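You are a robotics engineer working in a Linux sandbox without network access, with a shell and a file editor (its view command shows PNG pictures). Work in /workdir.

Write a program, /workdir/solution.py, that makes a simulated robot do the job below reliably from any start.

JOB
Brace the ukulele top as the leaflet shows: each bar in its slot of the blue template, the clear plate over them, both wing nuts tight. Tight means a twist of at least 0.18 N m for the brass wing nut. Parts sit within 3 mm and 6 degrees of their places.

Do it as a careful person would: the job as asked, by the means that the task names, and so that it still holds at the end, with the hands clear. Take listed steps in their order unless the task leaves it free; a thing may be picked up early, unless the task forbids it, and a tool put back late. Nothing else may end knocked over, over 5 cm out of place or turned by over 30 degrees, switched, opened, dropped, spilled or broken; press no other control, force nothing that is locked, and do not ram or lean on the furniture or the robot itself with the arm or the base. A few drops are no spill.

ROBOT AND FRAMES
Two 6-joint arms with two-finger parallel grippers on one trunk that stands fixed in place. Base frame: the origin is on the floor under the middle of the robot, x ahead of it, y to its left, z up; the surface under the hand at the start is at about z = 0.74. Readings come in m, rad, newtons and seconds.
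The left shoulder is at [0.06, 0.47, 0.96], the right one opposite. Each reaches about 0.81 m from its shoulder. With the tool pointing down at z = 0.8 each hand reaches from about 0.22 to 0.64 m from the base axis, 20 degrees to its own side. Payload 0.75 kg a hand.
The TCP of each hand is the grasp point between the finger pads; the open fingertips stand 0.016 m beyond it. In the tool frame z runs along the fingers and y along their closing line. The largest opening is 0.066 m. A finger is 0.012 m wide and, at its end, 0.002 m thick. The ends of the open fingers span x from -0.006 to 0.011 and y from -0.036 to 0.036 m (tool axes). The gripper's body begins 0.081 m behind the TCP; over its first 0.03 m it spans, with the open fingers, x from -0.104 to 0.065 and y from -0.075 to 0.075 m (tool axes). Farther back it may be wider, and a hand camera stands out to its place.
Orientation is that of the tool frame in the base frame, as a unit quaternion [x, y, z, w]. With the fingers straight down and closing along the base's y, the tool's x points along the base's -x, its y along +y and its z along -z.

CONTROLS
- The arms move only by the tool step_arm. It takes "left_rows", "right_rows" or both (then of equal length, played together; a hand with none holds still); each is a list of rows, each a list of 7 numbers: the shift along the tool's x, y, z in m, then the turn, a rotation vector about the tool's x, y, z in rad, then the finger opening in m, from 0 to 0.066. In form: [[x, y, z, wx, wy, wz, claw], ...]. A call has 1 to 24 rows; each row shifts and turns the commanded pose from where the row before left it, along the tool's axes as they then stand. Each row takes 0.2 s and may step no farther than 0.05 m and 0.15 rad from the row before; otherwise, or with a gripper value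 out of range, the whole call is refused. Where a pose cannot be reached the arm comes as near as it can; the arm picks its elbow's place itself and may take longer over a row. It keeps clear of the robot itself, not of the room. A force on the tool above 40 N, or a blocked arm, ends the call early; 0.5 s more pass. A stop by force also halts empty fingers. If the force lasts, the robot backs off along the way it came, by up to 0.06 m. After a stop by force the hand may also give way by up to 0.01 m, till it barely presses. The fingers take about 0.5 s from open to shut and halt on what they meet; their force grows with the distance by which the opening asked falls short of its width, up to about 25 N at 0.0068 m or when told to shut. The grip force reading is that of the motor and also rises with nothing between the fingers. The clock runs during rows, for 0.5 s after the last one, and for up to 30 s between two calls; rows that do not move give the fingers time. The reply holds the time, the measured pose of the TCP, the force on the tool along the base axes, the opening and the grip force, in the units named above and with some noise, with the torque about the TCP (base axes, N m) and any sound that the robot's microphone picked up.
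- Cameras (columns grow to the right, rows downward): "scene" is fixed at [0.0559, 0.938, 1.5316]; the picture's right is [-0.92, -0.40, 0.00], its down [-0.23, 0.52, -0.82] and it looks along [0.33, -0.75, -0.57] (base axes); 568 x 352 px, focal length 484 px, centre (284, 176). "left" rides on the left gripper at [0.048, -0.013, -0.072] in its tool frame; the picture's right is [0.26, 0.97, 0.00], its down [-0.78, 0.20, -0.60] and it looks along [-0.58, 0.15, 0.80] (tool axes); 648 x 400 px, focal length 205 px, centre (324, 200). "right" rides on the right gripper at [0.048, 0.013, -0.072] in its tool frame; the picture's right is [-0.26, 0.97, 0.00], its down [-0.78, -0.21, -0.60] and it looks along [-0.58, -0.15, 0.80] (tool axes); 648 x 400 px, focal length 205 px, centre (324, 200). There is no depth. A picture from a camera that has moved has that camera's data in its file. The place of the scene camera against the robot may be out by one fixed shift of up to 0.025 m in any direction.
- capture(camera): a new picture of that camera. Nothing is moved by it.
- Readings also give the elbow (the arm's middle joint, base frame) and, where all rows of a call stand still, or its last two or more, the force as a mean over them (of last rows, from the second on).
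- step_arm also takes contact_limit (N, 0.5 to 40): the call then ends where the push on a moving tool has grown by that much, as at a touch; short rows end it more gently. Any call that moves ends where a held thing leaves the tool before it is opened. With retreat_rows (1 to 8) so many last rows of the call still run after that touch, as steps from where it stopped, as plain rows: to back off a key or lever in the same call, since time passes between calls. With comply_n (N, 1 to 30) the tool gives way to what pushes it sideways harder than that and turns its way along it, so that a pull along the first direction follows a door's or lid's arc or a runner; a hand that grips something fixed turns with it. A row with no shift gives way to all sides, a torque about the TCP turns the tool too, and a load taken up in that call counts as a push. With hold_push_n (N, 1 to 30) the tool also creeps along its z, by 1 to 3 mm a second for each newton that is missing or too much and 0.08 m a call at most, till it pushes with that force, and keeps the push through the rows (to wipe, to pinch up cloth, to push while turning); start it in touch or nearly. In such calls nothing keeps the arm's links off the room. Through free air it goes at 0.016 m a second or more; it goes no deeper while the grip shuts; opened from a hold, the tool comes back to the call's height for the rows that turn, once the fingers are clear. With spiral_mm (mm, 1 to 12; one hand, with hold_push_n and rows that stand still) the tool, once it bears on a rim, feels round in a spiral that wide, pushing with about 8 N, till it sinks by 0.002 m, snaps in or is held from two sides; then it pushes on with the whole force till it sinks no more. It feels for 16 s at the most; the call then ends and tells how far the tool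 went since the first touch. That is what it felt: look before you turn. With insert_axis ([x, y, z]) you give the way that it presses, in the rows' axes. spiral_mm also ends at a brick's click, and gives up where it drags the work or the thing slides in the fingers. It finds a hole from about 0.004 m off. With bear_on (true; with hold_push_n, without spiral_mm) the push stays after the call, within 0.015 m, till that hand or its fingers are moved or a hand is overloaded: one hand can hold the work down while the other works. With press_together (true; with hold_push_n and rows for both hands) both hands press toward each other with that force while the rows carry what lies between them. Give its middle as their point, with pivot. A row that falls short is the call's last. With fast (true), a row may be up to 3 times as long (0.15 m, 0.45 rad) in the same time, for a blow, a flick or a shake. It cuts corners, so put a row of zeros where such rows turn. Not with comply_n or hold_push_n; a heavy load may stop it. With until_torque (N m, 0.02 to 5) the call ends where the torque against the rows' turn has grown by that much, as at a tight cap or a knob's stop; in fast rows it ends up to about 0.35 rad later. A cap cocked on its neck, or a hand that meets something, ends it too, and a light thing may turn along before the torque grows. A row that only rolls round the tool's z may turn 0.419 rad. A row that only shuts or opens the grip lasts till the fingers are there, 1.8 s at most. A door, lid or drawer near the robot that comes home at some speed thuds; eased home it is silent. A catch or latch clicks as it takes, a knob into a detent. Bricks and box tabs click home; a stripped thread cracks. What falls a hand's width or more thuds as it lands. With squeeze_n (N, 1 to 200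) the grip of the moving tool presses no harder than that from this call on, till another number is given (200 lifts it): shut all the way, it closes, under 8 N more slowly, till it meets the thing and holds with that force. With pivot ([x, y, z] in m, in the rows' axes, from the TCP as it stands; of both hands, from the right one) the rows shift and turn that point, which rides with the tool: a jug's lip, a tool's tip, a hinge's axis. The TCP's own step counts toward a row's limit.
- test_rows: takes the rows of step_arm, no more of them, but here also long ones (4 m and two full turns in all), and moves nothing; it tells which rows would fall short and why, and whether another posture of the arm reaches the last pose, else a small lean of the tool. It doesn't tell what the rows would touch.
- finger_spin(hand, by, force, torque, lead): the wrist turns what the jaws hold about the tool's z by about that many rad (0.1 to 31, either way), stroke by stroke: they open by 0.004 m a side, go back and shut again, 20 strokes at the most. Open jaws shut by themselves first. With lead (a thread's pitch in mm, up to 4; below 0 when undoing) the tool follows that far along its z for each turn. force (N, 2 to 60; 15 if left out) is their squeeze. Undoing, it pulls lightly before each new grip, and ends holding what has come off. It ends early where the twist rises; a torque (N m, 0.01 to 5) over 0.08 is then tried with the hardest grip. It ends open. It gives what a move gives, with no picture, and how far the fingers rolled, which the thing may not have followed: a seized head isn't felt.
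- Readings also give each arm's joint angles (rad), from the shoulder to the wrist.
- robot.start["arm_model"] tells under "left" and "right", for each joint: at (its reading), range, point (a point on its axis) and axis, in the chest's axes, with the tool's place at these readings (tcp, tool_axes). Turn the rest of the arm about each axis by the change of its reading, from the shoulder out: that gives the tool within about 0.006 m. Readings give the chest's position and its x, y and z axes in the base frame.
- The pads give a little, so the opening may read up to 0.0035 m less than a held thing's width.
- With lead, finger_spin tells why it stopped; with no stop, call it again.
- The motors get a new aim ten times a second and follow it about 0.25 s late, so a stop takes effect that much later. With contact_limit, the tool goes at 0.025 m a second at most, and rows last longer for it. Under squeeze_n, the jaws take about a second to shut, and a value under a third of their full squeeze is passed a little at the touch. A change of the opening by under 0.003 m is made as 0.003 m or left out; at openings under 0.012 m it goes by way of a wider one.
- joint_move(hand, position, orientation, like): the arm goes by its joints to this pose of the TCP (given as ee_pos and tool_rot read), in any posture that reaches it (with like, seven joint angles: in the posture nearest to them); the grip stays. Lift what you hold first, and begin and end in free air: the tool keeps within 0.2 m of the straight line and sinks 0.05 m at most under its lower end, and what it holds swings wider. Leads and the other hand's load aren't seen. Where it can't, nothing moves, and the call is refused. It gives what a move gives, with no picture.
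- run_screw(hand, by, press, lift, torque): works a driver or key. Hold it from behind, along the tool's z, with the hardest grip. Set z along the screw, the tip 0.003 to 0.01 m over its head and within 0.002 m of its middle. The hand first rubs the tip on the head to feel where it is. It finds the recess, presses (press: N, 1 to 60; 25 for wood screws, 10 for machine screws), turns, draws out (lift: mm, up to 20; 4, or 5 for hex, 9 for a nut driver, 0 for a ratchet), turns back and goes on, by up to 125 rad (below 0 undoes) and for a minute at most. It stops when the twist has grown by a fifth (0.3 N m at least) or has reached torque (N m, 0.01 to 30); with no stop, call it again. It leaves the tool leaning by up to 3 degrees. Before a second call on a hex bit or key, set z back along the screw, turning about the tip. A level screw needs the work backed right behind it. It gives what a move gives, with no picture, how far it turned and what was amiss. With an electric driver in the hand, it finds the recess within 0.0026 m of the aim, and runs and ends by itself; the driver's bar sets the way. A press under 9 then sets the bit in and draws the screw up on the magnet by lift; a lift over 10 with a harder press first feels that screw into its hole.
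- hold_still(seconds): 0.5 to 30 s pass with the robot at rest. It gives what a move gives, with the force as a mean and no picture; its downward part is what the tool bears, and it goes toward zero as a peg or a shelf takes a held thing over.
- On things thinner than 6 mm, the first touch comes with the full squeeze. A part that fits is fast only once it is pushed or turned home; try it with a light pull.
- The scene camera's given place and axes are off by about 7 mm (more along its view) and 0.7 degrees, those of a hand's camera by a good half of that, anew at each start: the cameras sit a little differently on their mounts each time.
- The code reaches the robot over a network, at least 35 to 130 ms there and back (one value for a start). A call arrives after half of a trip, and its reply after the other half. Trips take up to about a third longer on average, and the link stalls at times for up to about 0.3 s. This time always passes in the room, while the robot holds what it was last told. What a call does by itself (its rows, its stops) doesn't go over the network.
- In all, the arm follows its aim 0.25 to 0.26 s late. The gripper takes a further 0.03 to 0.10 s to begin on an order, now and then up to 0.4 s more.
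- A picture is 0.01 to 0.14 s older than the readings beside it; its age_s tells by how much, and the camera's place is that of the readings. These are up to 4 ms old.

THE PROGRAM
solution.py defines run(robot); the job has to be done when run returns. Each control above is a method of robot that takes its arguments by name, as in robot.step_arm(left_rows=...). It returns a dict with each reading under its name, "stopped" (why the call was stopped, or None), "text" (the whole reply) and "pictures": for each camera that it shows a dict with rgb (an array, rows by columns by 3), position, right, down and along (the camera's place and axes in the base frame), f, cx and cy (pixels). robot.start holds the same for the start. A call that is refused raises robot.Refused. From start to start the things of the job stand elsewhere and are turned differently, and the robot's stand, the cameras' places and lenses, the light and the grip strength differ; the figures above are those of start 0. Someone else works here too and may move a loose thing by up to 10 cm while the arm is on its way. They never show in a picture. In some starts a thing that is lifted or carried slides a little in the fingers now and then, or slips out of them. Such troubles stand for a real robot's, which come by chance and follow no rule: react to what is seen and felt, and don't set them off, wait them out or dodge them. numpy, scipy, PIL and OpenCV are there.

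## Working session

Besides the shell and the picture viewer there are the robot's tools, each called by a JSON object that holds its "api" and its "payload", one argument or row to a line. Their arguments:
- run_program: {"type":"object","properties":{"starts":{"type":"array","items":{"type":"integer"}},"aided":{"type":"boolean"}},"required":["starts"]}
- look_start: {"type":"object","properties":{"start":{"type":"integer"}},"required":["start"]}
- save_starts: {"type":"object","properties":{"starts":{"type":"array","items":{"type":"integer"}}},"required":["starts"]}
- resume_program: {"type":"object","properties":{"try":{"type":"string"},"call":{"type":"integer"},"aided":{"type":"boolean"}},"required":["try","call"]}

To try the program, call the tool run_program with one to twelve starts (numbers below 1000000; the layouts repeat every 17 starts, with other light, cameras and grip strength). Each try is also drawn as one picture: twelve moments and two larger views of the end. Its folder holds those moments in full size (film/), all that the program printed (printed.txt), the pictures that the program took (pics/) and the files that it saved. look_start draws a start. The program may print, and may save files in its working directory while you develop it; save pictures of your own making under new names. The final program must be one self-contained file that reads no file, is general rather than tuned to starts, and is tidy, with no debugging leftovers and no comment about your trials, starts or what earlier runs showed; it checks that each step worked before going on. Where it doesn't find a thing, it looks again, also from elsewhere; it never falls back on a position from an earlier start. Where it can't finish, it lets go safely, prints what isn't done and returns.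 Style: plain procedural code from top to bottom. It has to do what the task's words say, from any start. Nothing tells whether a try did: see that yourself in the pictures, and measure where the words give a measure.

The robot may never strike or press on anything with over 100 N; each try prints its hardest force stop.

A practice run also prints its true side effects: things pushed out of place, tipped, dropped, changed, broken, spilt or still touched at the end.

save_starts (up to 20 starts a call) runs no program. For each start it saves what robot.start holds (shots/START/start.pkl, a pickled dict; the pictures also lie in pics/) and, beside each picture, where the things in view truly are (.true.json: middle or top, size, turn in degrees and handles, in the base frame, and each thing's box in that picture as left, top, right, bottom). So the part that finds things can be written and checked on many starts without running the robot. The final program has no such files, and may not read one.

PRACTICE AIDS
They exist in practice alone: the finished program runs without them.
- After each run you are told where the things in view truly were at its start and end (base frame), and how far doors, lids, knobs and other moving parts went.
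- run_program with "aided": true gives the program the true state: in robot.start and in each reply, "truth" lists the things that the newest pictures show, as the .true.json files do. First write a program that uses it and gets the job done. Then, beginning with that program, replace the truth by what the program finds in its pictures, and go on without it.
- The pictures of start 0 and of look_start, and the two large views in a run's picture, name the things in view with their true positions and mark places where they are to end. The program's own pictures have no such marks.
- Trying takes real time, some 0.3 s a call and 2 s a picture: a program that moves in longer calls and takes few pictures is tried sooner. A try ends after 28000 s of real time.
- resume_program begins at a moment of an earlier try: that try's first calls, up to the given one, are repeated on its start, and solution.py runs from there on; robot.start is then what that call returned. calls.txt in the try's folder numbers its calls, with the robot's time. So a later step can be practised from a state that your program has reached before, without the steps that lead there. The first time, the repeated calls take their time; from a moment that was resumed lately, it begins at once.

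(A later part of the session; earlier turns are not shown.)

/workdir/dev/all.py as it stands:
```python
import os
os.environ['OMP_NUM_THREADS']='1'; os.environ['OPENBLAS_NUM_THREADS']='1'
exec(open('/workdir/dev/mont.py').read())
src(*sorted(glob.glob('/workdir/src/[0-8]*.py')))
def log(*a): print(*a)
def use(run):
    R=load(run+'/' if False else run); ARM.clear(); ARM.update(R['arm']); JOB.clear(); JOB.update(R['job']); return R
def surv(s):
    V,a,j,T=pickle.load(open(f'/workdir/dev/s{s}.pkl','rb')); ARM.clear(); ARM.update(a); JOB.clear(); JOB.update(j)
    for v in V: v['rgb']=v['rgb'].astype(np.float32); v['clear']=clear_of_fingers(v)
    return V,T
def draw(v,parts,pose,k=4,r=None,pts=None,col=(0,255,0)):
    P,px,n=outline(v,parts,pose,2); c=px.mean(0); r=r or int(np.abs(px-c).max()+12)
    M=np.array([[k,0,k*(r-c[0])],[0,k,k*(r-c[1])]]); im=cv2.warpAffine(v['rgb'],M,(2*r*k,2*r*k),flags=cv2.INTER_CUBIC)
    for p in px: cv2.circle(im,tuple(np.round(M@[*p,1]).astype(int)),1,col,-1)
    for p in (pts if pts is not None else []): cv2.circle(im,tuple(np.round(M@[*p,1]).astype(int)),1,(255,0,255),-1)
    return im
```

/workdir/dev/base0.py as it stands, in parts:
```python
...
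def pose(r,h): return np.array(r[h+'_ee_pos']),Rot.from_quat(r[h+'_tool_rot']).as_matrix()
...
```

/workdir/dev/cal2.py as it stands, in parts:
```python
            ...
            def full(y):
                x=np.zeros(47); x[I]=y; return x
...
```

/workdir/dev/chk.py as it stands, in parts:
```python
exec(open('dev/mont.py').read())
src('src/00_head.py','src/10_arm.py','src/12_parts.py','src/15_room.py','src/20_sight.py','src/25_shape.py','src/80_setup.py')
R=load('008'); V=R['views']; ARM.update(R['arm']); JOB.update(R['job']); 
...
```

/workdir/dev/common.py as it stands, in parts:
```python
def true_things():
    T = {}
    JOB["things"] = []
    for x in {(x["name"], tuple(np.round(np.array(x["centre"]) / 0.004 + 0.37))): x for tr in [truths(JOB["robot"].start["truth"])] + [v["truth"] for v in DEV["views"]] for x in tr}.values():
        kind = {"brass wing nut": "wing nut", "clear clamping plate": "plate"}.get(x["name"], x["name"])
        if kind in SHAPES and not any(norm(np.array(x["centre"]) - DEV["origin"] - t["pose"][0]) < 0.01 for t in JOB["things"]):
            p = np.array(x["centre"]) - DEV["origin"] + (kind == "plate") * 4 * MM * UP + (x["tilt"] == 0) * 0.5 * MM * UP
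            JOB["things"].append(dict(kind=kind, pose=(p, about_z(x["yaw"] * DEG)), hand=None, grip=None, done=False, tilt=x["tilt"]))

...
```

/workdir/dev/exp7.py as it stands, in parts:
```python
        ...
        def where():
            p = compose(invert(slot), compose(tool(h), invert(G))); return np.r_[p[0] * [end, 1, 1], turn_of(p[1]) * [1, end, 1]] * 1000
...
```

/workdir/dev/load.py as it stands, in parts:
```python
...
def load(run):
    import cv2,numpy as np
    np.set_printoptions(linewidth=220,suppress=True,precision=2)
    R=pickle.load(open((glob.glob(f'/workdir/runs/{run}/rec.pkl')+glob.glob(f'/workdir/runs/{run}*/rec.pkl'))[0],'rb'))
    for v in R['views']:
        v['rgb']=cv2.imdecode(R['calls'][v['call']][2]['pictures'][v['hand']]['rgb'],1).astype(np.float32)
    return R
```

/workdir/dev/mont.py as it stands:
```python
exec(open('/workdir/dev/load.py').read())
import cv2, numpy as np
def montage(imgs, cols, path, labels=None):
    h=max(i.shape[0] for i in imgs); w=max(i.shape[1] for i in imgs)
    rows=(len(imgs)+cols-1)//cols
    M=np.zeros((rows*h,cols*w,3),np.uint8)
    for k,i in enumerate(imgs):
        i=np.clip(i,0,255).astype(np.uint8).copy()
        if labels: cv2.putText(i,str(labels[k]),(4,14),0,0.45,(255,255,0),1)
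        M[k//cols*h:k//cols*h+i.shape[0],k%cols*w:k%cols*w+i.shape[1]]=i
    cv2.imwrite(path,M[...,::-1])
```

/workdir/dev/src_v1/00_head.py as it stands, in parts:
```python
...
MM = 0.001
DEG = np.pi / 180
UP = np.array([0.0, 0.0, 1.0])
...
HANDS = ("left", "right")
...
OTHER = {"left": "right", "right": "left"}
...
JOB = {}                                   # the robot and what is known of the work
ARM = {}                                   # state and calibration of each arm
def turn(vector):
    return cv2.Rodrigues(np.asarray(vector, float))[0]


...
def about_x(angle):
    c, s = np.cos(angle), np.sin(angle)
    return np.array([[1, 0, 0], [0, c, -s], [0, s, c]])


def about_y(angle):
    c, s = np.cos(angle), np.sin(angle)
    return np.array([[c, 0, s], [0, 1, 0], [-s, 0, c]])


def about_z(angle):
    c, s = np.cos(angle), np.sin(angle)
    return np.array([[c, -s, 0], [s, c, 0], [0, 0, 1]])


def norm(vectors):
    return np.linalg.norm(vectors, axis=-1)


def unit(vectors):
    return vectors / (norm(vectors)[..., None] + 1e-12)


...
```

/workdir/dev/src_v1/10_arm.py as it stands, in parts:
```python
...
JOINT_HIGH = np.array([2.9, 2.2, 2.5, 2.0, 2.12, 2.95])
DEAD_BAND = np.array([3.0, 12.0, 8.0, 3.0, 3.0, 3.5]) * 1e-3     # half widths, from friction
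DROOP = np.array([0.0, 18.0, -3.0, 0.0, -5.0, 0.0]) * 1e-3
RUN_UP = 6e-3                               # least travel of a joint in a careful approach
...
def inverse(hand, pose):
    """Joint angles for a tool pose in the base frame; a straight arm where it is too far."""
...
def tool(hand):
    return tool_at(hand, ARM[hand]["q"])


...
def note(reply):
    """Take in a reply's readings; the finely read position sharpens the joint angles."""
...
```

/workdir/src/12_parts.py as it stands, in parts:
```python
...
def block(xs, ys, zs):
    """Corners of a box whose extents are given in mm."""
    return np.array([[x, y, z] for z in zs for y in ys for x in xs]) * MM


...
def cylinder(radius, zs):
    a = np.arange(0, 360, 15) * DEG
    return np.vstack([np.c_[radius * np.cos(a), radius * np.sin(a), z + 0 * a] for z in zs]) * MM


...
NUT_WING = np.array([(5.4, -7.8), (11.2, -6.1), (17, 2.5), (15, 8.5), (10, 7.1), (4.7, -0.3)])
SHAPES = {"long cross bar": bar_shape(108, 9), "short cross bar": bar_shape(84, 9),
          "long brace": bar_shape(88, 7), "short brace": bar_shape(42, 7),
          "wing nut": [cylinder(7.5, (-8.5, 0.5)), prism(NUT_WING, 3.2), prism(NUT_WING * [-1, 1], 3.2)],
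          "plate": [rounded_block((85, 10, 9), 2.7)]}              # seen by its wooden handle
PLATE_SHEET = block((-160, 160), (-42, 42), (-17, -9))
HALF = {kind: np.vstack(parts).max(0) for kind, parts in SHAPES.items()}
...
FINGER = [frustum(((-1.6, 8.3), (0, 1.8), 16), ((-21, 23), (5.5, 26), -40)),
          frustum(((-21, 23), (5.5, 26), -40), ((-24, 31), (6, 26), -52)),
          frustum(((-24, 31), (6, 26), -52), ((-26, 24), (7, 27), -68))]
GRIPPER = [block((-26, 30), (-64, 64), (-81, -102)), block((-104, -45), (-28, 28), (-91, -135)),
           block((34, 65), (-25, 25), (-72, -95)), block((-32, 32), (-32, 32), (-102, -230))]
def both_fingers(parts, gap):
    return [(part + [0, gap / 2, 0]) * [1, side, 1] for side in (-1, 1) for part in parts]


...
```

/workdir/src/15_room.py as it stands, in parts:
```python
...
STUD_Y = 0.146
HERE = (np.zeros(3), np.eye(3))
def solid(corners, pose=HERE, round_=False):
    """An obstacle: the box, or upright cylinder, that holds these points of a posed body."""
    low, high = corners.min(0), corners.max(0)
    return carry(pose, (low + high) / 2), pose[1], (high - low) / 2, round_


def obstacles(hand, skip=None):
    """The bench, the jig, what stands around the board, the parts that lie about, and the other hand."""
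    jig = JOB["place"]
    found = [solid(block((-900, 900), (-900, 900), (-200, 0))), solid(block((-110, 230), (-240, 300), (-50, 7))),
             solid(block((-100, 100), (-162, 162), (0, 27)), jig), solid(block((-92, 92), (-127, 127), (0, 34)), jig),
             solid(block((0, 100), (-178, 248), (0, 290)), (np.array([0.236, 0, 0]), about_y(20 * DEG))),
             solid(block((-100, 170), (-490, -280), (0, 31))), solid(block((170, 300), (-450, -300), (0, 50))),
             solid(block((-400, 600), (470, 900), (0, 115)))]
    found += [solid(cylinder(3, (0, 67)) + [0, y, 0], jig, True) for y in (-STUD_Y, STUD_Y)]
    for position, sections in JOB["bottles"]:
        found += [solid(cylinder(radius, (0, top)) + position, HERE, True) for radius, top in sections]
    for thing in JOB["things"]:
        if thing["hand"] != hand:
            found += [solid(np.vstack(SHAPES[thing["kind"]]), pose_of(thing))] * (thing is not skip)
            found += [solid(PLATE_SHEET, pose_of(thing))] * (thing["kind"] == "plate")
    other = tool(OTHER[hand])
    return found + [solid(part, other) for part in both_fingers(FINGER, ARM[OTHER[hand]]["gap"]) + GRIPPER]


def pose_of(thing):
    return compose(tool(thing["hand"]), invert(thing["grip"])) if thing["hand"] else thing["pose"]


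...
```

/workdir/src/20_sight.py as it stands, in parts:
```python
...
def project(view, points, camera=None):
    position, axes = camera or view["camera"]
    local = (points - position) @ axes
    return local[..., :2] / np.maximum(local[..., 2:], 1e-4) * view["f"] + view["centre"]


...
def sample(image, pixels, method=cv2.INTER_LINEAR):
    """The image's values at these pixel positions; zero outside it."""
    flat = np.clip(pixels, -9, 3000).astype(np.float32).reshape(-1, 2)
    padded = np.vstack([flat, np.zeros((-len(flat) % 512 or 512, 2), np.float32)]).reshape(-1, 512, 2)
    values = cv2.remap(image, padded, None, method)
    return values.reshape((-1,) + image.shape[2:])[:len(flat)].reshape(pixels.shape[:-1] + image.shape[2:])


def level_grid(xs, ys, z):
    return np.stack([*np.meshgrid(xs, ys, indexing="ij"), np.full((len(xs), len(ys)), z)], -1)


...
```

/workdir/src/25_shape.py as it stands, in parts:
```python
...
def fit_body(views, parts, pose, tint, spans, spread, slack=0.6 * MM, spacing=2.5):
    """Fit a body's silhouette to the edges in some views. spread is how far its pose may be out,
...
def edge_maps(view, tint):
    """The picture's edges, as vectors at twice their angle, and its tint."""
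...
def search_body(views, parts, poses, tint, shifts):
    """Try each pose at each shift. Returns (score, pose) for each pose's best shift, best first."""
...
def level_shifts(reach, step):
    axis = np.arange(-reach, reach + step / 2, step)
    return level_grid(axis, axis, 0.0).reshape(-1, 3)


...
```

```bash
cd /workdir; cut -c1-230 runs/016_start8/log.txt
```

```text
[87 181s] grip wing nut 0.78 [  0.1    0.05   0.19 -25.64  -5.8   -6.19] [0.25 0.08 0.43 9.39 8.29 4.16]
[89 185s] grip wing nut 0.84 [  0.16  -0.09  -0.1  -10.72  -0.37  -2.78] [0.25 0.07 0.45 9.41 8.02 3.76]
[89 185s] jig (-0.6,0.4,-1.8 y-0.1 p0.2 r-0.3)
[92 189s] NUT above (0.4,-145.8,79.2 y-49.6 p0.2 r0.1) (0,-145,78 y-50 T2) (0,0,37 y-90 T0) 13.8 -1.567 0.003 [2.3 0.4 2.9] [-0.16  0.07  0.06]
[94 190s] NUT touch (-0.0,-144.9,76.8 y-50.0 p-0.1 r0.1) (-1,-144,76 y-50 T2) (0,0,37 y-90 T0) 13.8 -1.564 0.003 [-3.3 -2.  14.1] [-0.27  0.13  0.05]
[96 192s] NUT landed (-1.0,-143.8,68.6 y-50.2 p-0.3 r0.1) (-3,-141,70 y-81 T43) (0,0,37 y-90 T0) 13.0 -1.562 0.001 [-1.9 -2.8 13.7] [-0.19  0.21 -0.08]
[96 192s] MARK nut on
[97 198s] NUT stroke 0 (3.3,-149.3,67.9 y129.9 p-0.6 r-4.3) False False 13.0 1.567 0.014 [-4.  -5.8 17.9] [-0.12  0.07  0.06]
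[100 203s] resettle [  1.98   0.39   2.73 -16.53  25.32  13.23] [-0.58  0.54  0.23  0.4  -4.14 -0.26]
[103 208s] NUT stroke 1 (0.7,-147.2,62.3 y130.3 p-0.2 r-2.1) (0,-146,64 y-71 T0) (0,0,37 y-90 T0) 13.0 1.557 0.009 [ 2.6 -1.5  6.4] [-0.05  0.23  0.  ]
[106 213s] resettle [ 0.95 -0.21  1.46 -1.69 -2.19  1.06] [-0.08 -0.64  0.62 -1.83  3.96 -1.6 ]
[108 219s] NUT stroke 2 (0.7,-148.3,62.1 y130.5 p-0.3 r-1.9) False False 13.0 1.552 0.013 [-0.6 -3.3  2.7] [ 0.11 -0.2   0.07]
[112 226s] resettle [ 1.41  0.47  1.06  2.42 -4.62  6.6 ] [-1.36 -0.55 -0.74 -3.12  5.22  1.95]
[115 234s] NUT stroke 3 (0.9,-146.8,62.8 y130.8 p-0.1 r-2.1) (0,-146,63 y-71 T0) (0,0,37 y-90 T0) 13.0 1.545 0.017 [-1.8 -3.5  6.2] [ 0.11 -0.24  0.09]
[118 240s] resettle [ 1.33 -0.19  1.71  1.39 -7.86  0.54] [ 0.08 -0.18  0.36 -0.41  2.57 -1.19]
[120 245s] NUT stroke 4 (0.7,-147.8,61.2 y130.8 p-0.1 r-1.8) False False 13.0 1.543 0.018 [-2.6 -4.2  3.7] [ 0.12 -0.26  0.08]
[123 250s] resettle [ 1.57 -0.4   2.03  1.87 -7.97  1.33] [-0.37  0.08 -0.3  -0.06 -6.08  1.76]
[126 255s] NUT stroke 5 (0.2,-146.7,61.3 y130.7 p-0.3 r-1.9) (0,-146,62 y-71 T0) (0,0,37 y-90 T0) 13.0 1.553 0.011 [ 1.2 -0.8  9.4] [-0.12  0.21  0.01]
[130 267s] NUT stroke 6 (0.9,-147.1,59.5 y130.7 p-0.2 r-2.1) False False 13.0 1.55 0.014 [-1.  -1.6  6.9] [ 0.17 -0.06  0.03]
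[134 275s] resettle [ 1.14 -0.06  1.69  2.9  -3.75 -2.37] [ 0.37  0.34  0.01 -0.32 -3.36  0.76]
[137 280s] NUT stroke 7 (-0.2,-147.0,59.4 y131.0 p-0.1 r-2.0) (-1,-146,61 y-71 T0) (0,0,37 y-90 T0) 13.0 1.545 0.02 [-0.7 -2.4  3.4] [ 0.11 -0.21  0.08]
[140 286s] resettle [ 1.22  0.56  1.68  0.57 -4.42 -0.24] [-0.4   0.38  0.63  0.96 -2.37 -2.17]
[142 291s] NUT stroke 8 (-0.6,-146.2,58.3 y130.4 p-0.2 r-2.1) False False 13.0 1.559 0.009 [2.6 0.7 2.6] [-0.14  0.25 -0.01]
[145 296s] resettle [ 1.31  0.15  1.81 -1.48 -2.45  3.13] [ 0.24  0.35  0.7   0.95 -2.77  1.08]
[148 301s] NUT stroke 9 (-0.0,-146.6,58.2 y130.4 p-0.3 r-2.1) (-1,-146,60 y-72 T0) (0,0,37 y-90 T0) 13.0 1.559 0.01 [-0.7 -1.1  5.9] [ 0.06 -0.01  0.06]
[151 307s] resettle [ 1.21  0.13  1.53 -1.23 -2.68  6.22] [ 0.22 -0.26 -0.18 -4.09  0.9   3.83]
[153 314s] NUT stroke 10 (-0.1,-146.7,58.9 y131.0 p-0.3 r-2.1) False False 13.0 1.548 0.02 [ 1.1 -0.8  6.6] [-0.15  0.21  0.08]
[158 325s] NUT stroke 11 (0.1,-147.6,58.0 y130.6 p-0.3 r-1.9) (-1,-146,59 y-71 T0) (-1,0,37 y-90 T0) 13.0 1.553 0.015 [-1.2 -3.2  6.1] [ 0.14 -0.05  0.01]
[162 333s] NUT stroke 12 (-0.6,-147.0,57.3 y132.0 p-0.4 r-1.9) False False 13.2 1.536 0.032 [ 1.1 -0.6  2.2] [ 0.07 -0.03  0.22]
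[165 338s] resettle [ 1.7  -0.09  0.89  3.87 -2.55  1.46] [ 0.47 -0.35 -0.46  1.34  5.7  -0.14]
[167 342s] STOPPED step_arm stopped in row 8 (right hand): the torque grew by the amount asked; the commanded pose is now the measured one
[167 342s] TEXT step_arm stopped in row 8 (right hand): the torque grew by the amount asked; the commanded pose is now the measured one
[168 342s] NUT stroke 13 (-0.4,-144.8,57.4 y-103.0 p-0.5 r-2.2) (-2,-146,59 y110 T0) (-1,0,37 y-90 T0) 13.5 -0.651 -0.0 [1.6 1.1 1.3] [-0.12  0.1   0.  ]
[168 342s] MARK seat
[169 343s] NUT tight (-0.6,-144.6,57.5 y-102.9 p-0.5 r-2.2) False False 13.5 -0.651 0.044 [ 1.4  1.7 -7.9] [ 0.08 -0.01  0.25]
[170 344s] NUT tight (-0.6,-144.6,57.5 y-104.7 p-0.5 r-2.2) False False 13.5 -0.62 0.052 [ 0.7  0.6 -8.3] [0.05 0.02 0.3 ]
[171 345s] NUT tight (-0.5,-144.6,57.6 y-105.7 p-0.4 r-2.1) False False 13.8 -0.599 0.072 [-0.4 -1.5 -8.1] [ 0.29 -0.11  0.49]
[172 346s] NUT tight (-0.7,-144.5,57.6 y-106.5 p-0.4 r-2.1) False False 13.8 -0.585 0.098 [ 1.   0.1 -7.4] [ 0.03 -0.05  0.81]
[174 347s] NUT tight (-1.0,-144.4,57.5 y-107.3 p-0.4 r-2.1) (-3,-146,59 y109 T0) (-1,0,37 y-91 T0) 14.0 -0.569 0.121 [ 0.4  0.  -6.6] [ 0.32 -0.08  0.98]
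[175 348s] NUT tight (-3.1,-142.8,57.8 y-108.6 p-0.3 r-2.1) False False 14.3 -0.539 0.132 [ 0.  -1.4 -6.4] [ 0.38 -0.07  1.13]
[176 349s] NUT tight (-4.5,-142.0,57.8 y-109.6 p-0.2 r-2.2) False False 14.3 -0.517 0.15 [-0.2 -1.6 -6.5] [ 0.43 -0.01  1.24]
[177 350s] NUT tight (-6.1,-141.3,57.6 y-110.6 p0.0 r-2.2) False False 14.6 -0.494 0.167 [-2.7 -2.3 -7. ] [ 0.54 -0.07  1.37]
[178 351s] NUT tight (-6.5,-140.8,57.5 y-111.6 p-0.1 r-2.1) False False 14.6 -0.475 0.187 [-2.2  0.1 -6.2] [-0.01 -0.17  1.63]
[178 351s] MARK end
[178 351s] real time 323.455 cpu 2.386
```

```bash
cd /workdir
cat > dev/t6.py <<'E'
exec(open('/workdir/dev/all.py').read())
def trace(run,h,lo,hi):
    R=use(run); cmd=None
    for i,(n,k,o) in enumerate(R['calls']):
        if n=='joint_move' and k['hand']==h: cmd=(np.array(k['position']),Rotation.from_quat(k['orientation']).as_matrix())
        if n=='step_arm' and cmd is not None and h+'_rows' in k:
            for r in k[h+'_rows']: cmd=(cmd[0]+cmd[1]@r[:3],cmd[1]@turn(r[3:6]))
            note(o); q=ARM[h]['q']
            if lo<=i+1<=hi: print(i+1,len(k[h+'_rows']),'q',q.round(3),'aim-q',(inverse(h,cmd)-q)*1000,'dq',(q-qp)*1000,o[h+'_ft_force'])
            qp=q
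trace('015_start0','right',42,50); trace('015_start0','right',60,76); print(); trace('015_start1','right',42,48)
E
python3 dev/t6.py
```

```text
42 10 q [0.5  0.27 0.52 0.57 1.02 1.84] aim-q [-2.56 12.    6.01  5.46 -7.41  3.13] dq [  -9.35  -79.3   185.42  391.86 -365.43  501.  ] [1.4, 0.2, 2.7]
44 7 q [0.5  0.23 0.53 0.59 0.98 1.81] aim-q [ 3.31 14.46 -0.18  6.73 -1.77  0.51] dq [  0.04 -39.26   7.62  12.11 -37.03 -30.  ] [-5.4, -3.0, 1.5]
45 7 q [0.5  0.24 0.53 0.59 0.99 1.81] aim-q [ 3.04 13.48 -4.82  2.57  0.38  3.52] dq [0.49 7.33 0.76 6.96 2.52 0.  ] [-6.5, -4.1, 2.0]
46 6 q [0.5  0.21 0.5  0.6  0.98 1.8 ] aim-q [ 2.93 14.83 -0.85  3.34 -8.71 -2.3 ] dq [ -0.1  -34.61 -31.4    7.06 -10.22 -10.  ] [-5.4, -2.3, 1.7]
47 2 q [0.5  0.21 0.5  0.61 0.97 1.8 ] aim-q [ 2.66 14.51 -2.59 -2.77 -2.61  4.7 ] dq [ 0.27  0.31  1.73  6.11 -6.1  -7.  ] [1.5, -0.8, 3.0]
49 8 q [0.5  0.25 0.52 0.58 1.02 1.84] aim-q [ 2.59 53.86 -2.16  0.97 -4.43  4.17] dq [  0.2   39.5   23.11 -27.2   46.44  40.  ] [16.1, 7.8, -6.7]
60 7 q [0.69 0.85 1.49 0.76 0.63 1.72] aim-q [ 4.6   9.68 -5.3  -0.5  -2.4  -0.14] dq [ 13.2   -5.84  35.     6.66 -77.89 -15.  ] [0.4, -0.1, 0.3]
63 7 q [0.69 0.84 1.51 0.82 0.6  1.66] aim-q [ 2.63 11.42  0.51 10.58 -6.13 -9.2 ] dq [ -1.   -10.58  18.53  55.07 -27.42 -63.  ] [-0.6, -1.0, 0.5]
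64 7 q [0.69 0.85 1.52 0.83 0.59 1.65] aim-q [ 2.2   3.89 -8.24  6.03 -1.79 -4.49] dq [ -0.76   8.18  12.73  12.13  -7.49 -12.  ] [1.9, 0.2, 0.9]
65 7 q [0.69 0.84 1.51 0.83 0.6  1.65] aim-q [ 3.21  9.15 -2.56  6.75 -4.35 -2.78] dq [ -1.64 -10.74 -11.24  -2.24   5.03   0.  ] [0.2, -0.2, 0.7]
66 7 q [0.69 0.84 1.52 0.83 0.59 1.65] aim-q [ 1.58 11.85 -3.29  4.83 -2.19 -2.07] dq [ 2.23 -0.12  3.59  2.07 -3.46  1.  ] [-0.8, -1.3, 0.4]
67 7 q [0.69 0.85 1.52 0.83 0.59 1.65] aim-q [ 4.63  9.52 -8.04  5.59 -0.59 -3.12] dq [-4.12  4.99  4.92 -2.15 -0.3   2.  ] [-1.0, -1.8, 0.2]
68 7 q [0.69 0.85 1.51 0.83 0.6  1.65] aim-q [ 1.17  9.88 -4.31  5.69 -5.22 -0.66] dq [ 5.48 -1.43 -7.24  0.12  6.15 -3.  ] [-0.3, 0.0, -0.2]
71 1 q [0.68 0.84 1.51 0.83 0.6  1.62] aim-q [  1.54  11.34 -18.9   -5.11  -0.09  13.87] dq [ -9.45  -7.25  -4.29   4.16  -0.8  -23.  ] [-5.1, -4.1, -1.0]
72 1 q [0.68 0.83 1.51 0.84 0.6  1.62] aim-q [ 0.85 12.84 -1.7  -0.56 -6.17  9.35] dq [ 0.68 -5.55 -0.3   6.79 -3.16 -2.  ] [-1.0, -0.9, 0.5]
73 1 q [0.68 0.83 1.51 0.85 0.59 1.61] aim-q [ 1.12 12.44 -3.78 -3.34 -1.88 11.8 ] dq [-0.28 -3.67  2.93  8.16 -7.5  -9.  ] [1.0, 0.4, 0.1]
74 1 q [0.68 0.83 1.51 0.85 0.59 1.61] aim-q [ 1.47 10.02 -2.7  -0.52 -5.8   6.56] dq [-0.37 -2.7  -0.08  3.97 -0.05 -3.  ] [1.0, 0.9, 0.7]
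75 1 q [0.68 0.82 1.51 0.86 0.58 1.6 ] aim-q [ 1.1  11.64 -1.77 -2.31 -5.46  7.6 ] dq [  0.36  -7.82   0.19  10.    -5.04 -11.  ] [-0.1, -0.7, 1.1]

42 7 q [0.45 0.3  0.55 0.52 0.85 1.67] aim-q [  0.44   1.47 -26.83  -0.18   9.48   9.22] dq [  40.02  -28.9   166.89  -24.93 -310.74  529.  ] [3.7, 1.5, 1.0]
44 7 q [0.45 0.26 0.54 0.54 0.83 1.65] aim-q [ -0.2    1.89 -12.86   5.64  -2.4   -3.69] dq [  0.97 -36.09 -10.23  15.79 -23.83 -17.  ] [-0.5, -0.3, 1.8]
45 7 q [0.45 0.26 0.54 0.55 0.82 1.64] aim-q [  0.81   0.37 -24.63  -1.47   6.19   5.16] dq [-3.41 -1.56 -1.63  9.09 -4.38 -9.  ] [-5.3, -3.6, 2.5]
46 7 q [0.45 0.26 0.53 0.54 0.83 1.65] aim-q [  0.92   1.03 -23.84  -2.45   3.43   4.77] dq [  0.04  -2.57 -12.96  -3.86  10.25   7.  ] [-4.8, -2.6, 1.7]
47 7 q [0.45 0.23 0.51 0.55 0.81 1.63] aim-q [  1.38   1.9  -23.9   -1.01  -1.57   5.75] dq [ -0.06 -33.93 -22.21   8.86 -20.64 -17.  ] [-8.0, -3.3, 2.3]
48 2 q [0.45 0.22 0.5  0.55 0.81 1.64] aim-q [  1.18   6.28 -18.51  -1.16  -1.96   4.75] dq [ 0.21 -4.38 -5.39  0.15  0.39  1.  ] [-11.0, -5.4, 3.9]
```

```bash
cd /workdir && cat > dev/t7.py <<'E'
exec(open('/workdir/dev/all.py').read())
def data(run,h):
    R=pickle.load(open(f'/workdir/runs/{run}/rec.pkl','rb')); ARM.update(R['arm']); cmd=None; D=[]; qp=None
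    for i,(n,k,o) in enumerate(R['calls']):
        if n=='joint_move' and k['hand']==h: cmd=(np.array(k['position']),Rotation.from_quat(k['orientation']).as_matrix()); A=[inverse(h,cmd)]
        if n=='finger_spin' or (n=='step_arm' and (o['stopped'] or 'hold_push_n' in k)): break
        if n=='step_arm' and cmd is not None and h+'_rows' in k:
            for r in k[h+'_rows']: cmd=(cmd[0]+cmd[1]@r[:3],cmd[1]@turn(r[3:6])); A.append(inverse(h,cmd))
            note(o); q=ARM[h]['q']; w=np.zeros(6)
            for j in range(6):
                for a in A[::-1]:
                    if abs(a[j]-A[-1][j])>(0.012,0.035,0.025,0.012,0.012,0.012)[j]: w[j]=np.sign(A[-1][j]-a[j]); break
            moved=any(any(r[:6]) for r in k[h+'_rows'])
            if moved and (ARM[h]['gap']>0.024 or ARM[h]['gap']<0.015) and abs(A[-1]-q).max()<0.05: D.append((A[-1]-q,w,q,len(k[h+'_rows'])))
    return D
for run in ['014_start10','014_start12','014_start27','014_start3']+[f'015_start{s}' for s in (0,1,2,4,5,8,9)]:
  for h in HANDS:
    D=data(run,h)
    if len(D)<14: continue
    E=np.array([d[0] for d in D])*1000; W=np.array([d[1] for d in D]); out=[]
    for j in range(6):
        X=np.c_[np.ones(len(E)),W[:,j]]; c=np.linalg.lstsq(X,E[:,j],rcond=None)[0]; out.append([*c,(E[:,j]-X@c).std()])
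    out=np.array(out); print(run,h[0],len(D),'droop',out[:,0].round(1),'band',out[:,1].round(1),'sd',out[:,2].round(1))
E
python3 dev/t7.py
```

```text
014_start10 l 73 droop [ 1.9 18.2 -4.5  2.3 -0.2 -2. ] band [ 0.8 11.   3.8  0.8  3.2  1.7] sd [2.2 6.9 5.7 3.5 4.  3.8]
014_start12 l 81 droop [-1.6 19.8 -7.6  1.   1.3 -4.9] band [ 1.1 12.5  5.4  1.3  2.   2.5] sd [2.7 6.  6.7 3.4 4.9 4.6]
014_start27 l 72 droop [ 1.4 17.2 -4.9  0.5  1.8  1.7] band [1.4 8.6 3.8 1.3 3.4 2.1] sd [2.2 7.7 6.5 3.7 4.3 4.5]
014_start3 l 66 droop [-0.9 16.4 -5.4 -3.   0.6 -1.2] band [0.9 9.8 4.2 1.1 3.9 3. ] sd [2.5 5.8 4.6 3.5 4.2 4.2]
015_start0 r 15 droop [-0.7 19.1 -6.2 -0.2 -0.2  0.9] band [ 3.3 10.5  8.1  5.2  4.1  3.2] sd [3.1 7.5 6.5 3.2 4.5 5. ]
015_start1 r 24 droop [ -0.3  18.  -14.   -0.2   1.    1.7] band [ 0.9 13.2  3.4  2.8  3.   2. ] sd [ 1.7  6.3 11.8  3.5  6.2  3.6]
015_start2 l 17 droop [ -1.4  16.5 -11.2  -1.7  -1.8  -1.6] band [ 0.9 11.9  8.7  3.5  4.9  3.5] sd [2.  6.9 7.6 4.8 5.4 6.5]
015_start2 r 25 droop [ 0.2 24.6 -2.6  0.3 -4.8  1.4] band [-0.2 10.3  8.5  3.5  2.9  1.7] sd [1.8 8.3 7.  2.9 4.7 3.5]
015_start4 r 25 droop [-0.3 18.2 -3.2  1.  -4.1  0.9] band [ 1.5 10.4  6.   2.1  3.7  5.9] sd [3.  8.3 5.6 5.2 4.6 4.1]
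015_start5 r 17 droop [-1.4 21.6 -3.8  1.7 -3.  -2.9] band [ 0.5 11.9  5.7  6.6  3.1  5.5] sd [ 1.4  6.7 10.5  4.2  6.3  5.1]
015_start8 l 15 droop [ 1.6 14.2 -7.4 -1.4 -2.6 -1.9] band [0.8 9.6 6.8 2.8 4.5 2. ] sd [ 2.6  9.9 12.3  2.8  5.1  3.4]
015_start8 r 25 droop [-0.6 19.1 -3.1  1.9 -1.7 -1.6] band [1.1 9.9 6.7 1.9 3.5 2.1] sd [3.7 5.9 6.  8.  3.9 8.8]
015_start9 l 20 droop [-0.5 18.9 -9.5 -0.7  0.6 -2.1] band [0.2 9.1 0.3 2.1 2.1 2.7] sd [3.  7.5 8.9 5.5 5.8 6.9]
015_start9 r 28 droop [-0.2 22.7 -6.9 -0.5 -1.1  0.6] band [ 0.9 11.1  4.4  2.8  2.9  3.4] sd [2.3 8.4 9.4 3.6 6.2 3.5]
```

```bash
cd /workdir && python3 - <<'E'
p='src/10_arm.py'; s=open(p).read()
s=s.replace("DEAD_BAND = np.array([3.0, 12.0, 8.0, 3.0, 3.0, 3.5])","DEAD_BAND = np.array([1.3, 11.0, 6.5, 2.5, 3.3, 3.0])")
s=s.replace("DROOP = np.array([0.0, 18.0, -3.0, 0.0, -5.0, 0.0])","DROOP = np.array([0.0, 19.0, -5.0, 0.0, -1.0, 0.0])")
open(p,'w').write(s)
p='src/15_room.py'; s=open(p).read()
a=s.index("def obstacles("); b=s.index("def pose_of")
s=s[:a]+'''def supports():
    """The flat tops that a part may lie on: bench, board, the jig's base, its template, the plate."""
    found = [solid(block((-137, 900), (-900, 900), (-200, 0))), solid(block((-110, 230), (-240, 300), (-50, 7)))]
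    found += [solid(block(*extent), JOB["place"]) for extent in (
        ((-100, 100), (-162, 162), (0, 27)), ((-65, 65), (-125, 124), (0, 34)), ((-87, 87), (12, 100), (0, 34)))]
    return found + [solid(PLATE_SHEET, thing["pose"]) for thing in JOB["things"] if thing["kind"] == "plate" and not thing["hand"]]


def ground(points):
    """The height of what lies under these points."""
    height = np.zeros(points.shape[:-1])
    for middle, axes, half, _ in supports():
        inside = np.all(abs((points - middle) * [1, 1, 0] @ axes)[..., :2] < half[:2], -1)
        height = np.maximum(height, inside * (middle[2] + half[2]))
    return height


def obstacles(hand, skip=None):
    """The supports, the studs, what stands around the board, the parts that lie about, the other hand."""
    found = supports() + [solid(cylinder(3, (0, 67)) + [0, y, 0], JOB["place"], True) for y in (-STUD_Y, STUD_Y)]
    found += [solid(block((0, 100), (-178, 248), (0, 290)), (np.array([0.236, 0, 0]), about_y(20 * DEG))),
              solid(block((-100, 170), (-490, -280), (0, 31))), solid(block((170, 300), (-450, -300), (0, 50))),
              solid(block((-400, 600), (470, 900), (0, 115)))]
    for position, sections in JOB["bottles"]:
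        found += [solid(cylinder(radius, (0, top)) + position, HERE, True) for radius, top in sections]
    for thing in JOB["things"]:
        if thing["hand"] != hand:
            found += [solid(np.vstack(SHAPES[thing["kind"]]), pose_of(thing))] * (thing is not skip)
    other = tool(OTHER[hand])
    return found + [solid(part, other) for part in both_fingers(FINGER, ARM[OTHER[hand]]["gap"]) + GRIPPER]


'''+s[b:]
open(p,'w').write(s)
E
cat > src/27_find.py <<'E'
# ---------------------------------------------------------------- finding the parts

CELL = 1.5 * MM
BARS = ("long cross bar", "short cross bar", "long brace", "short brace")
BENCH = ((-0.16, 0.30), (-0.30, 0.38))      # where parts may lie


def tint_of(kind):
    return (-0.7, -0.3, 1) if kind == "wing nut" else (-1.5, 1, 0.5)


def standout(views, tint, grid):
    """How much warmer than its surroundings each point of a grid looks, in all views at once."""
    total, least, weight = np.zeros(grid.shape[:2]), np.ones(grid.shape[:2]), np.full(grid.shape[:2], 1e-3)
    for view in views:
        pixels, ray = project(view, grid), view["camera"][0] - grid
        length = norm(ray)
        valid = (sample(view["clear"], pixels) > 0.99) & (ray[..., 2] > 0.45 * length) & (length < 0.36)
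        if valid.any():
            shade = sample(edge_maps(view, tint)[1], pixels)
            shade = np.clip(np.where(valid, shade, np.median(shade[valid])) * 100 + 160, 0, 255).astype(np.uint8)
            warmer = np.clip((cv2.medianBlur(shade, 23) - shade.astype(float) - 2) / 18, 0, 1)
            share = valid * (0.2 * ray[..., 2] / length ** 2) ** 2
            total, weight, least = total + share * warmer, weight + share, np.where(valid, np.minimum(least, warmer), least)
    return (total / weight * (0.6 + 0.4 * np.sqrt(least))).astype(np.float32)


def patches(image, grid, length, width):
    """Oblong patches of about this size that stand out in an image: (strength, spot, heading)."""
    axis = np.arange(-45, 46) * CELL
    offsets, responses = level_grid(axis, axis, 0.0), []
    headings = np.arange(0, 180, 6 if length > 0.06 else 12) * DEG
    for heading in headings:
        along, across, _ = np.moveaxis(offsets @ about_z(heading), -1, 0)
        zones = [(abs(along) < length / 2) & (abs(across) < width / 2),
                 (abs(along) < length / 2) & (abs(abs(across) - width / 2 - 7 * MM) < 3 * MM),
                 (abs(abs(along) - length / 2 - 8 * MM) < 5 * MM) & (abs(across) < width / 2)]
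        kernel = sum(weight * zone / zone.sum() for weight, zone in zip((1, -0.7, -0.7), zones))
        responses.append(cv2.filter2D(image, -1, kernel.astype(np.float32), borderType=cv2.BORDER_CONSTANT))
    best = np.max(responses, 0)
    peaks = np.argwhere((best == ndimage.maximum_filter(best, 13)) & (best > 0.12))
    return [(best[i, j], grid[i, j], headings[np.argmax([r[i, j] for r in responses])]) for i, j in peaks]


def resting(kind, spot, heading, roll=0.0):
    """The pose of a part that lies at this spot, propped up by any step under it."""
    along = np.linspace(-1, 1, 12) * HALF[kind][0]
    floor = ground(spot + along[:, None] * about_z(heading)[:, 0])
    slopes = (floor[6:, None] - floor[:6]) / (along[6:, None] - along[:6])
    heights = floor[:6] - slopes * along[:6]
    best = np.argmax(heights)
    depth = -(np.vstack(SHAPES[kind]) @ about_x(roll)[2]).min()
    return (np.r_[spot[:2], heights.flat[best] + depth],
            about_z(heading) @ about_y(-np.arctan(slopes.flat[best])) @ about_x(roll))


def best_views(views, point, count):
    """The nearest views of a point, from directions that differ."""
    views = [view for view in views if sample(view["clear"], project(view, point + level_shifts(0.01, 0.01))).mean() > 0.7]
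    rays, chosen = [view["camera"][0] - point for view in views], []
    while len(chosen) < min(count, len(views)):
        costs = [norm(ray) * (1 + sum(max(0.0, 0.5 - norm(unit(ray) - unit(rays[j]))) for j in chosen)) for ray in rays]
        chosen.append(min(set(range(len(views))) - set(chosen), key=costs.__getitem__))
    return [views[i] for i in chosen]


def loose_spread(kind, pose):
    """How far a first guess of a part's pose may be out."""
    angles = np.array([12, 12, 12] if kind == "wing nut" else [12, 5, 5]) * DEG
    spread = np.eye(6) * (4 * MM) ** 2
    spread[3:, 3:] = pose[1] * angles ** 2 @ pose[1].T
    return spread


def examine(views, kind, guesses, reach=6 * MM, fits=3):
    """The pose near one of the guesses at which a part best fits the views, and its share."""
    shifts = (level_shifts(reach, 1.5 * MM)[:, None] + np.outer([-3 * MM, 0, 3 * MM], UP)).reshape(-1, 3)
    starts = search_body(views, SHAPES[kind], guesses, tint_of(kind), shifts)[:fits]
    results = [fit_body(views, SHAPES[kind], pose, tint_of(kind), (4, 3, 2, 2), loose_spread(kind, pose)) for _, pose in starts]
    return max(results, key=lambda result: result[1])[:2]
E
cat > dev/t8.py <<'E'
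exec(open('/workdir/dev/all.py').read())
V,T=surv(2); print(T[0]); print(len(V))
for s in (1,2,4,5,6,7,8,9,11,13,14,16):
    V,T=surv(s); JOB['things']=[]; JOB['place']=HERE; t=time.time()
    grid=level_grid(np.arange(*BENCH[0],CELL),np.arange(*BENCH[1],CELL),0.0); g=ground(grid); grid[...,2]=g+6*MM
    M={k:standout(V,tint_of(k),grid)*(g<0.02) for k in ('wing nut','x')}; t1=time.time()
    C={L:sorted(patches(M['wing nut' if L==26 else 'x'] if L==26 else (M['x']+M['wing nut'])/2,grid,L*MM,(12 if L==26 else 9)*MM),key=lambda c:-c[0]) for L in (26,42,86,108)}
    out=[]
    for x in T:
        L={'long cross bar':108,'short cross bar':86,'long brace':86,'short brace':42,'brass wing nut':26}.get(x['name'])
        if not L: continue
        d=[norm(c[1][:2]-x['p'][:2]) for c in C[L]]; i=int(np.argmin(d)); c=C[L][i]
        out.append(f"{L}:#{i} {c[0]:.2f} {d[i]*1000:.0f}mm {(c[2]/DEG-x['yaw']+90)%180-90:.0f}"+('*' if x['tilt'] else ''))
    print(s,[len(c) for c in C.values()],round(t1-t,1),round(time.time()-t1,1),' | '.join(out))
E
python3 dev/t8.py
```

```text
{'name': 'long cross bar', 'centre': [0.454, 0.329, 0.753], 'size': [0.108, 0.009, 0.013], 'yaw': -89.0, 'tilt': 0, 'foot_top_z': [0.747, 0.76], 'p': array([-0.009,  0.244,  0.013])}
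26
1 [98, 100, 126, 126] 2.5 3.1 108:#8 0.64 2mm 0 | 86:#0 0.84 1mm 0 | 86:#2 0.82 1mm 0 | 86:#1 0.83 1mm 0 | 86:#3 0.80 2mm 0 | 42:#0 0.81 2mm 3 | 42:#40 0.41 2mm 4* | 26:#0 0.85 3mm 0* | 26:#52 0.33 13mm -63
2 [91, 107, 133, 124] 2.1 3.1 108:#0 0.82 2mm -1 | 86:#3 0.74 2mm 1 | 86:#0 0.95 0mm -1 | 86:#38 0.28 4mm 4* | 86:#1 0.76 1mm 0 | 42:#38 0.37 11mm -42 | 42:#0 0.93 1mm -1 | 26:#1 0.74 6mm -23 | 26:#28 0.46 2mm 12
4 [80, 75, 120, 108] 2.0 3.1 108:#2 0.59 3mm 0 | 86:#0 0.64 3mm -4* | 86:#4 0.58 1mm 1 | 86:#1 0.64 1mm 0 | 86:#18 0.40 17mm -8 | 42:#7 0.60 2mm -6 | 42:#0 0.76 2mm 4 | 26:#4 0.71 3mm -21 | 26:#1 0.77 3mm -27
5 [100, 93, 110, 115] 2.1 3.2 108:#3 0.64 2mm 0 | 86:#0 0.79 3mm -2 | 86:#1 0.77 5mm 2 | 86:#2 0.75 2mm 0 | 86:#8 0.54 4mm -1 | 42:#1 0.74 2mm -3* | 42:#33 0.44 0mm -1 | 26:#1 0.76 2mm -3 | 26:#0 0.91 2mm -1*
6 [91, 88, 121, 117] 2.3 3.1 108:#2 0.65 2mm 0 | 86:#0 0.82 1mm 0 | 86:#19 0.40 3mm 0* | 86:#1 0.80 1mm 0 | 86:#18 0.42 2mm 1 | 42:#0 0.84 1mm 2 | 26:#0 0.93 2mm -4* | 26:#13 0.60 3mm -30 | 42:#11 0.61 1mm 0
7 [91, 90, 114, 110] 2.1 3.1 108:#3 0.65 2mm 0 | 86:#0 0.93 2mm 0 | 86:#1 0.70 1mm 0 | 86:#12 0.45 9mm -4 | 86:#80 0.17 7mm -9* | 42:#8 0.57 3mm 1 | 42:#4 0.64 1mm -7 | 26:#23 0.46 3mm 14 | 26:#1 0.72 2mm -7
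8 [93, 103, 127, 118] 2.0 3.0 108:#0 0.67 1mm 0 | 86:#0 0.77 1mm 0 | 86:#1 0.72 2mm 3 | 86:#8 0.51 4mm -1 | 86:#3 0.62 1mm 0 | 42:#46 0.34 9mm -29 | 42:#0 0.80 2mm 6 | 26:#0 0.84 0mm -8 | 26:#2 0.77 3mm -8*
9 [89, 102, 110, 112] 1.8 3.0 108:#5 0.64 5mm 0 | 86:#1 0.81 4mm 0 | 86:#2 0.77 3mm 0 | 86:#0 0.84 3mm 0 | 86:#4 0.63 3mm 1 | 42:#73 0.25 28mm 20* | 42:#34 0.49 2mm -4 | 26:#0 0.85 1mm 0* | 26:#27 0.50 11mm 68
11 [101, 104, 138, 129] 1.8 3.0 108:#0 0.82 3mm -1* | 86:#1 0.80 3mm 0 | 86:#3 0.72 1mm 0 | 86:#0 0.82 1mm 0 | 86:#5 0.62 2mm 0 | 42:#2 0.72 1mm -5 | 42:#7 0.65 3mm -8* | 26:#1 0.80 1mm -20 | 26:#18 0.56 4mm 35
13 [100, 120, 113, 108] 1.8 3.0 108:#1 0.63 3mm 0 | 86:#0 0.68 4mm -2 | 86:#26 0.40 7mm 1 | 86:#2 0.63 3mm -2 | 86:#1 0.68 1mm 0 | 42:#37 0.50 2mm -1 | 26:#0 0.93 2mm 0* | 26:#22 0.53 3mm 1* | 42:#0 0.80 1mm -2
14 [93, 92, 124, 112] 1.9 3.0 108:#19 0.48 6mm 0 | 86:#2 0.79 1mm 0 | 86:#3 0.74 1mm 0 | 86:#1 0.79 1mm 0 | 86:#0 0.82 1mm 0 | 42:#3 0.67 2mm 2 | 42:#53 0.28 39mm 89* | 26:#24 0.53 3mm -6* | 26:#13 0.57 4mm -15
16 [100, 99, 114, 116] 1.8 2.9 108:#4 0.59 3mm 0 | 86:#0 0.82 1mm 0 | 86:#3 0.67 1mm 0 | 86:#6 0.59 1mm 2 | 86:#1 0.75 1mm 0 | 42:#29 0.48 3mm -14 | 42:#0 0.77 2mm 2* | 26:#15 0.54 3mm -4* | 26:#24 0.53 11mm -71
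```

```bash
cd /workdir && cat > dev/t9.py <<'E'
exec(open('/workdir/dev/all.py').read())
ims=[]
for s in (1,2,9,14,7):
    V,T=surv(s); JOB['things']=[]; JOB['place']=HERE
    grid=level_grid(np.arange(*BENCH[0],CELL),np.arange(*BENCH[1],CELL),0.0); g=ground(grid); grid[...,2]=g+6*MM
    row=[]
    for k in ('wing nut','x'):
        m=standout(V,tint_of(k),grid); im=np.dstack([m*255]*3).astype(np.uint8).copy()
        for x in T:
            if 'bar' in x['name'] or 'brace' in x['name'] or 'nut' in x['name']: cv2.circle(im,(int((x['p'][1]-BENCH[1][0])/CELL),int((x['p'][0]-BENCH[0][0])/CELL)),2,(255,0,0),-1)
        row.append(im)
    tot=np.zeros(grid.shape); W=np.zeros(grid.shape[:2])+1e-9
    for v in V:
        px=project(v,grid); ray=v['camera'][0]-grid; L=norm(ray); w=(sample(v['clear'],px)>0.99)*(ray[...,2]>0.45*L)*(L<0.36)*(0.2*ray[...,2]/L**2)**4
        tot+=sample(v['rgb'],px)*w[...,None]; W+=w
    ims+=row+[tot/W[...,None]]
montage(ims,3,'/workdir/v/a.png')
E
python3 dev/t9.py
```

```text
(no output)
```

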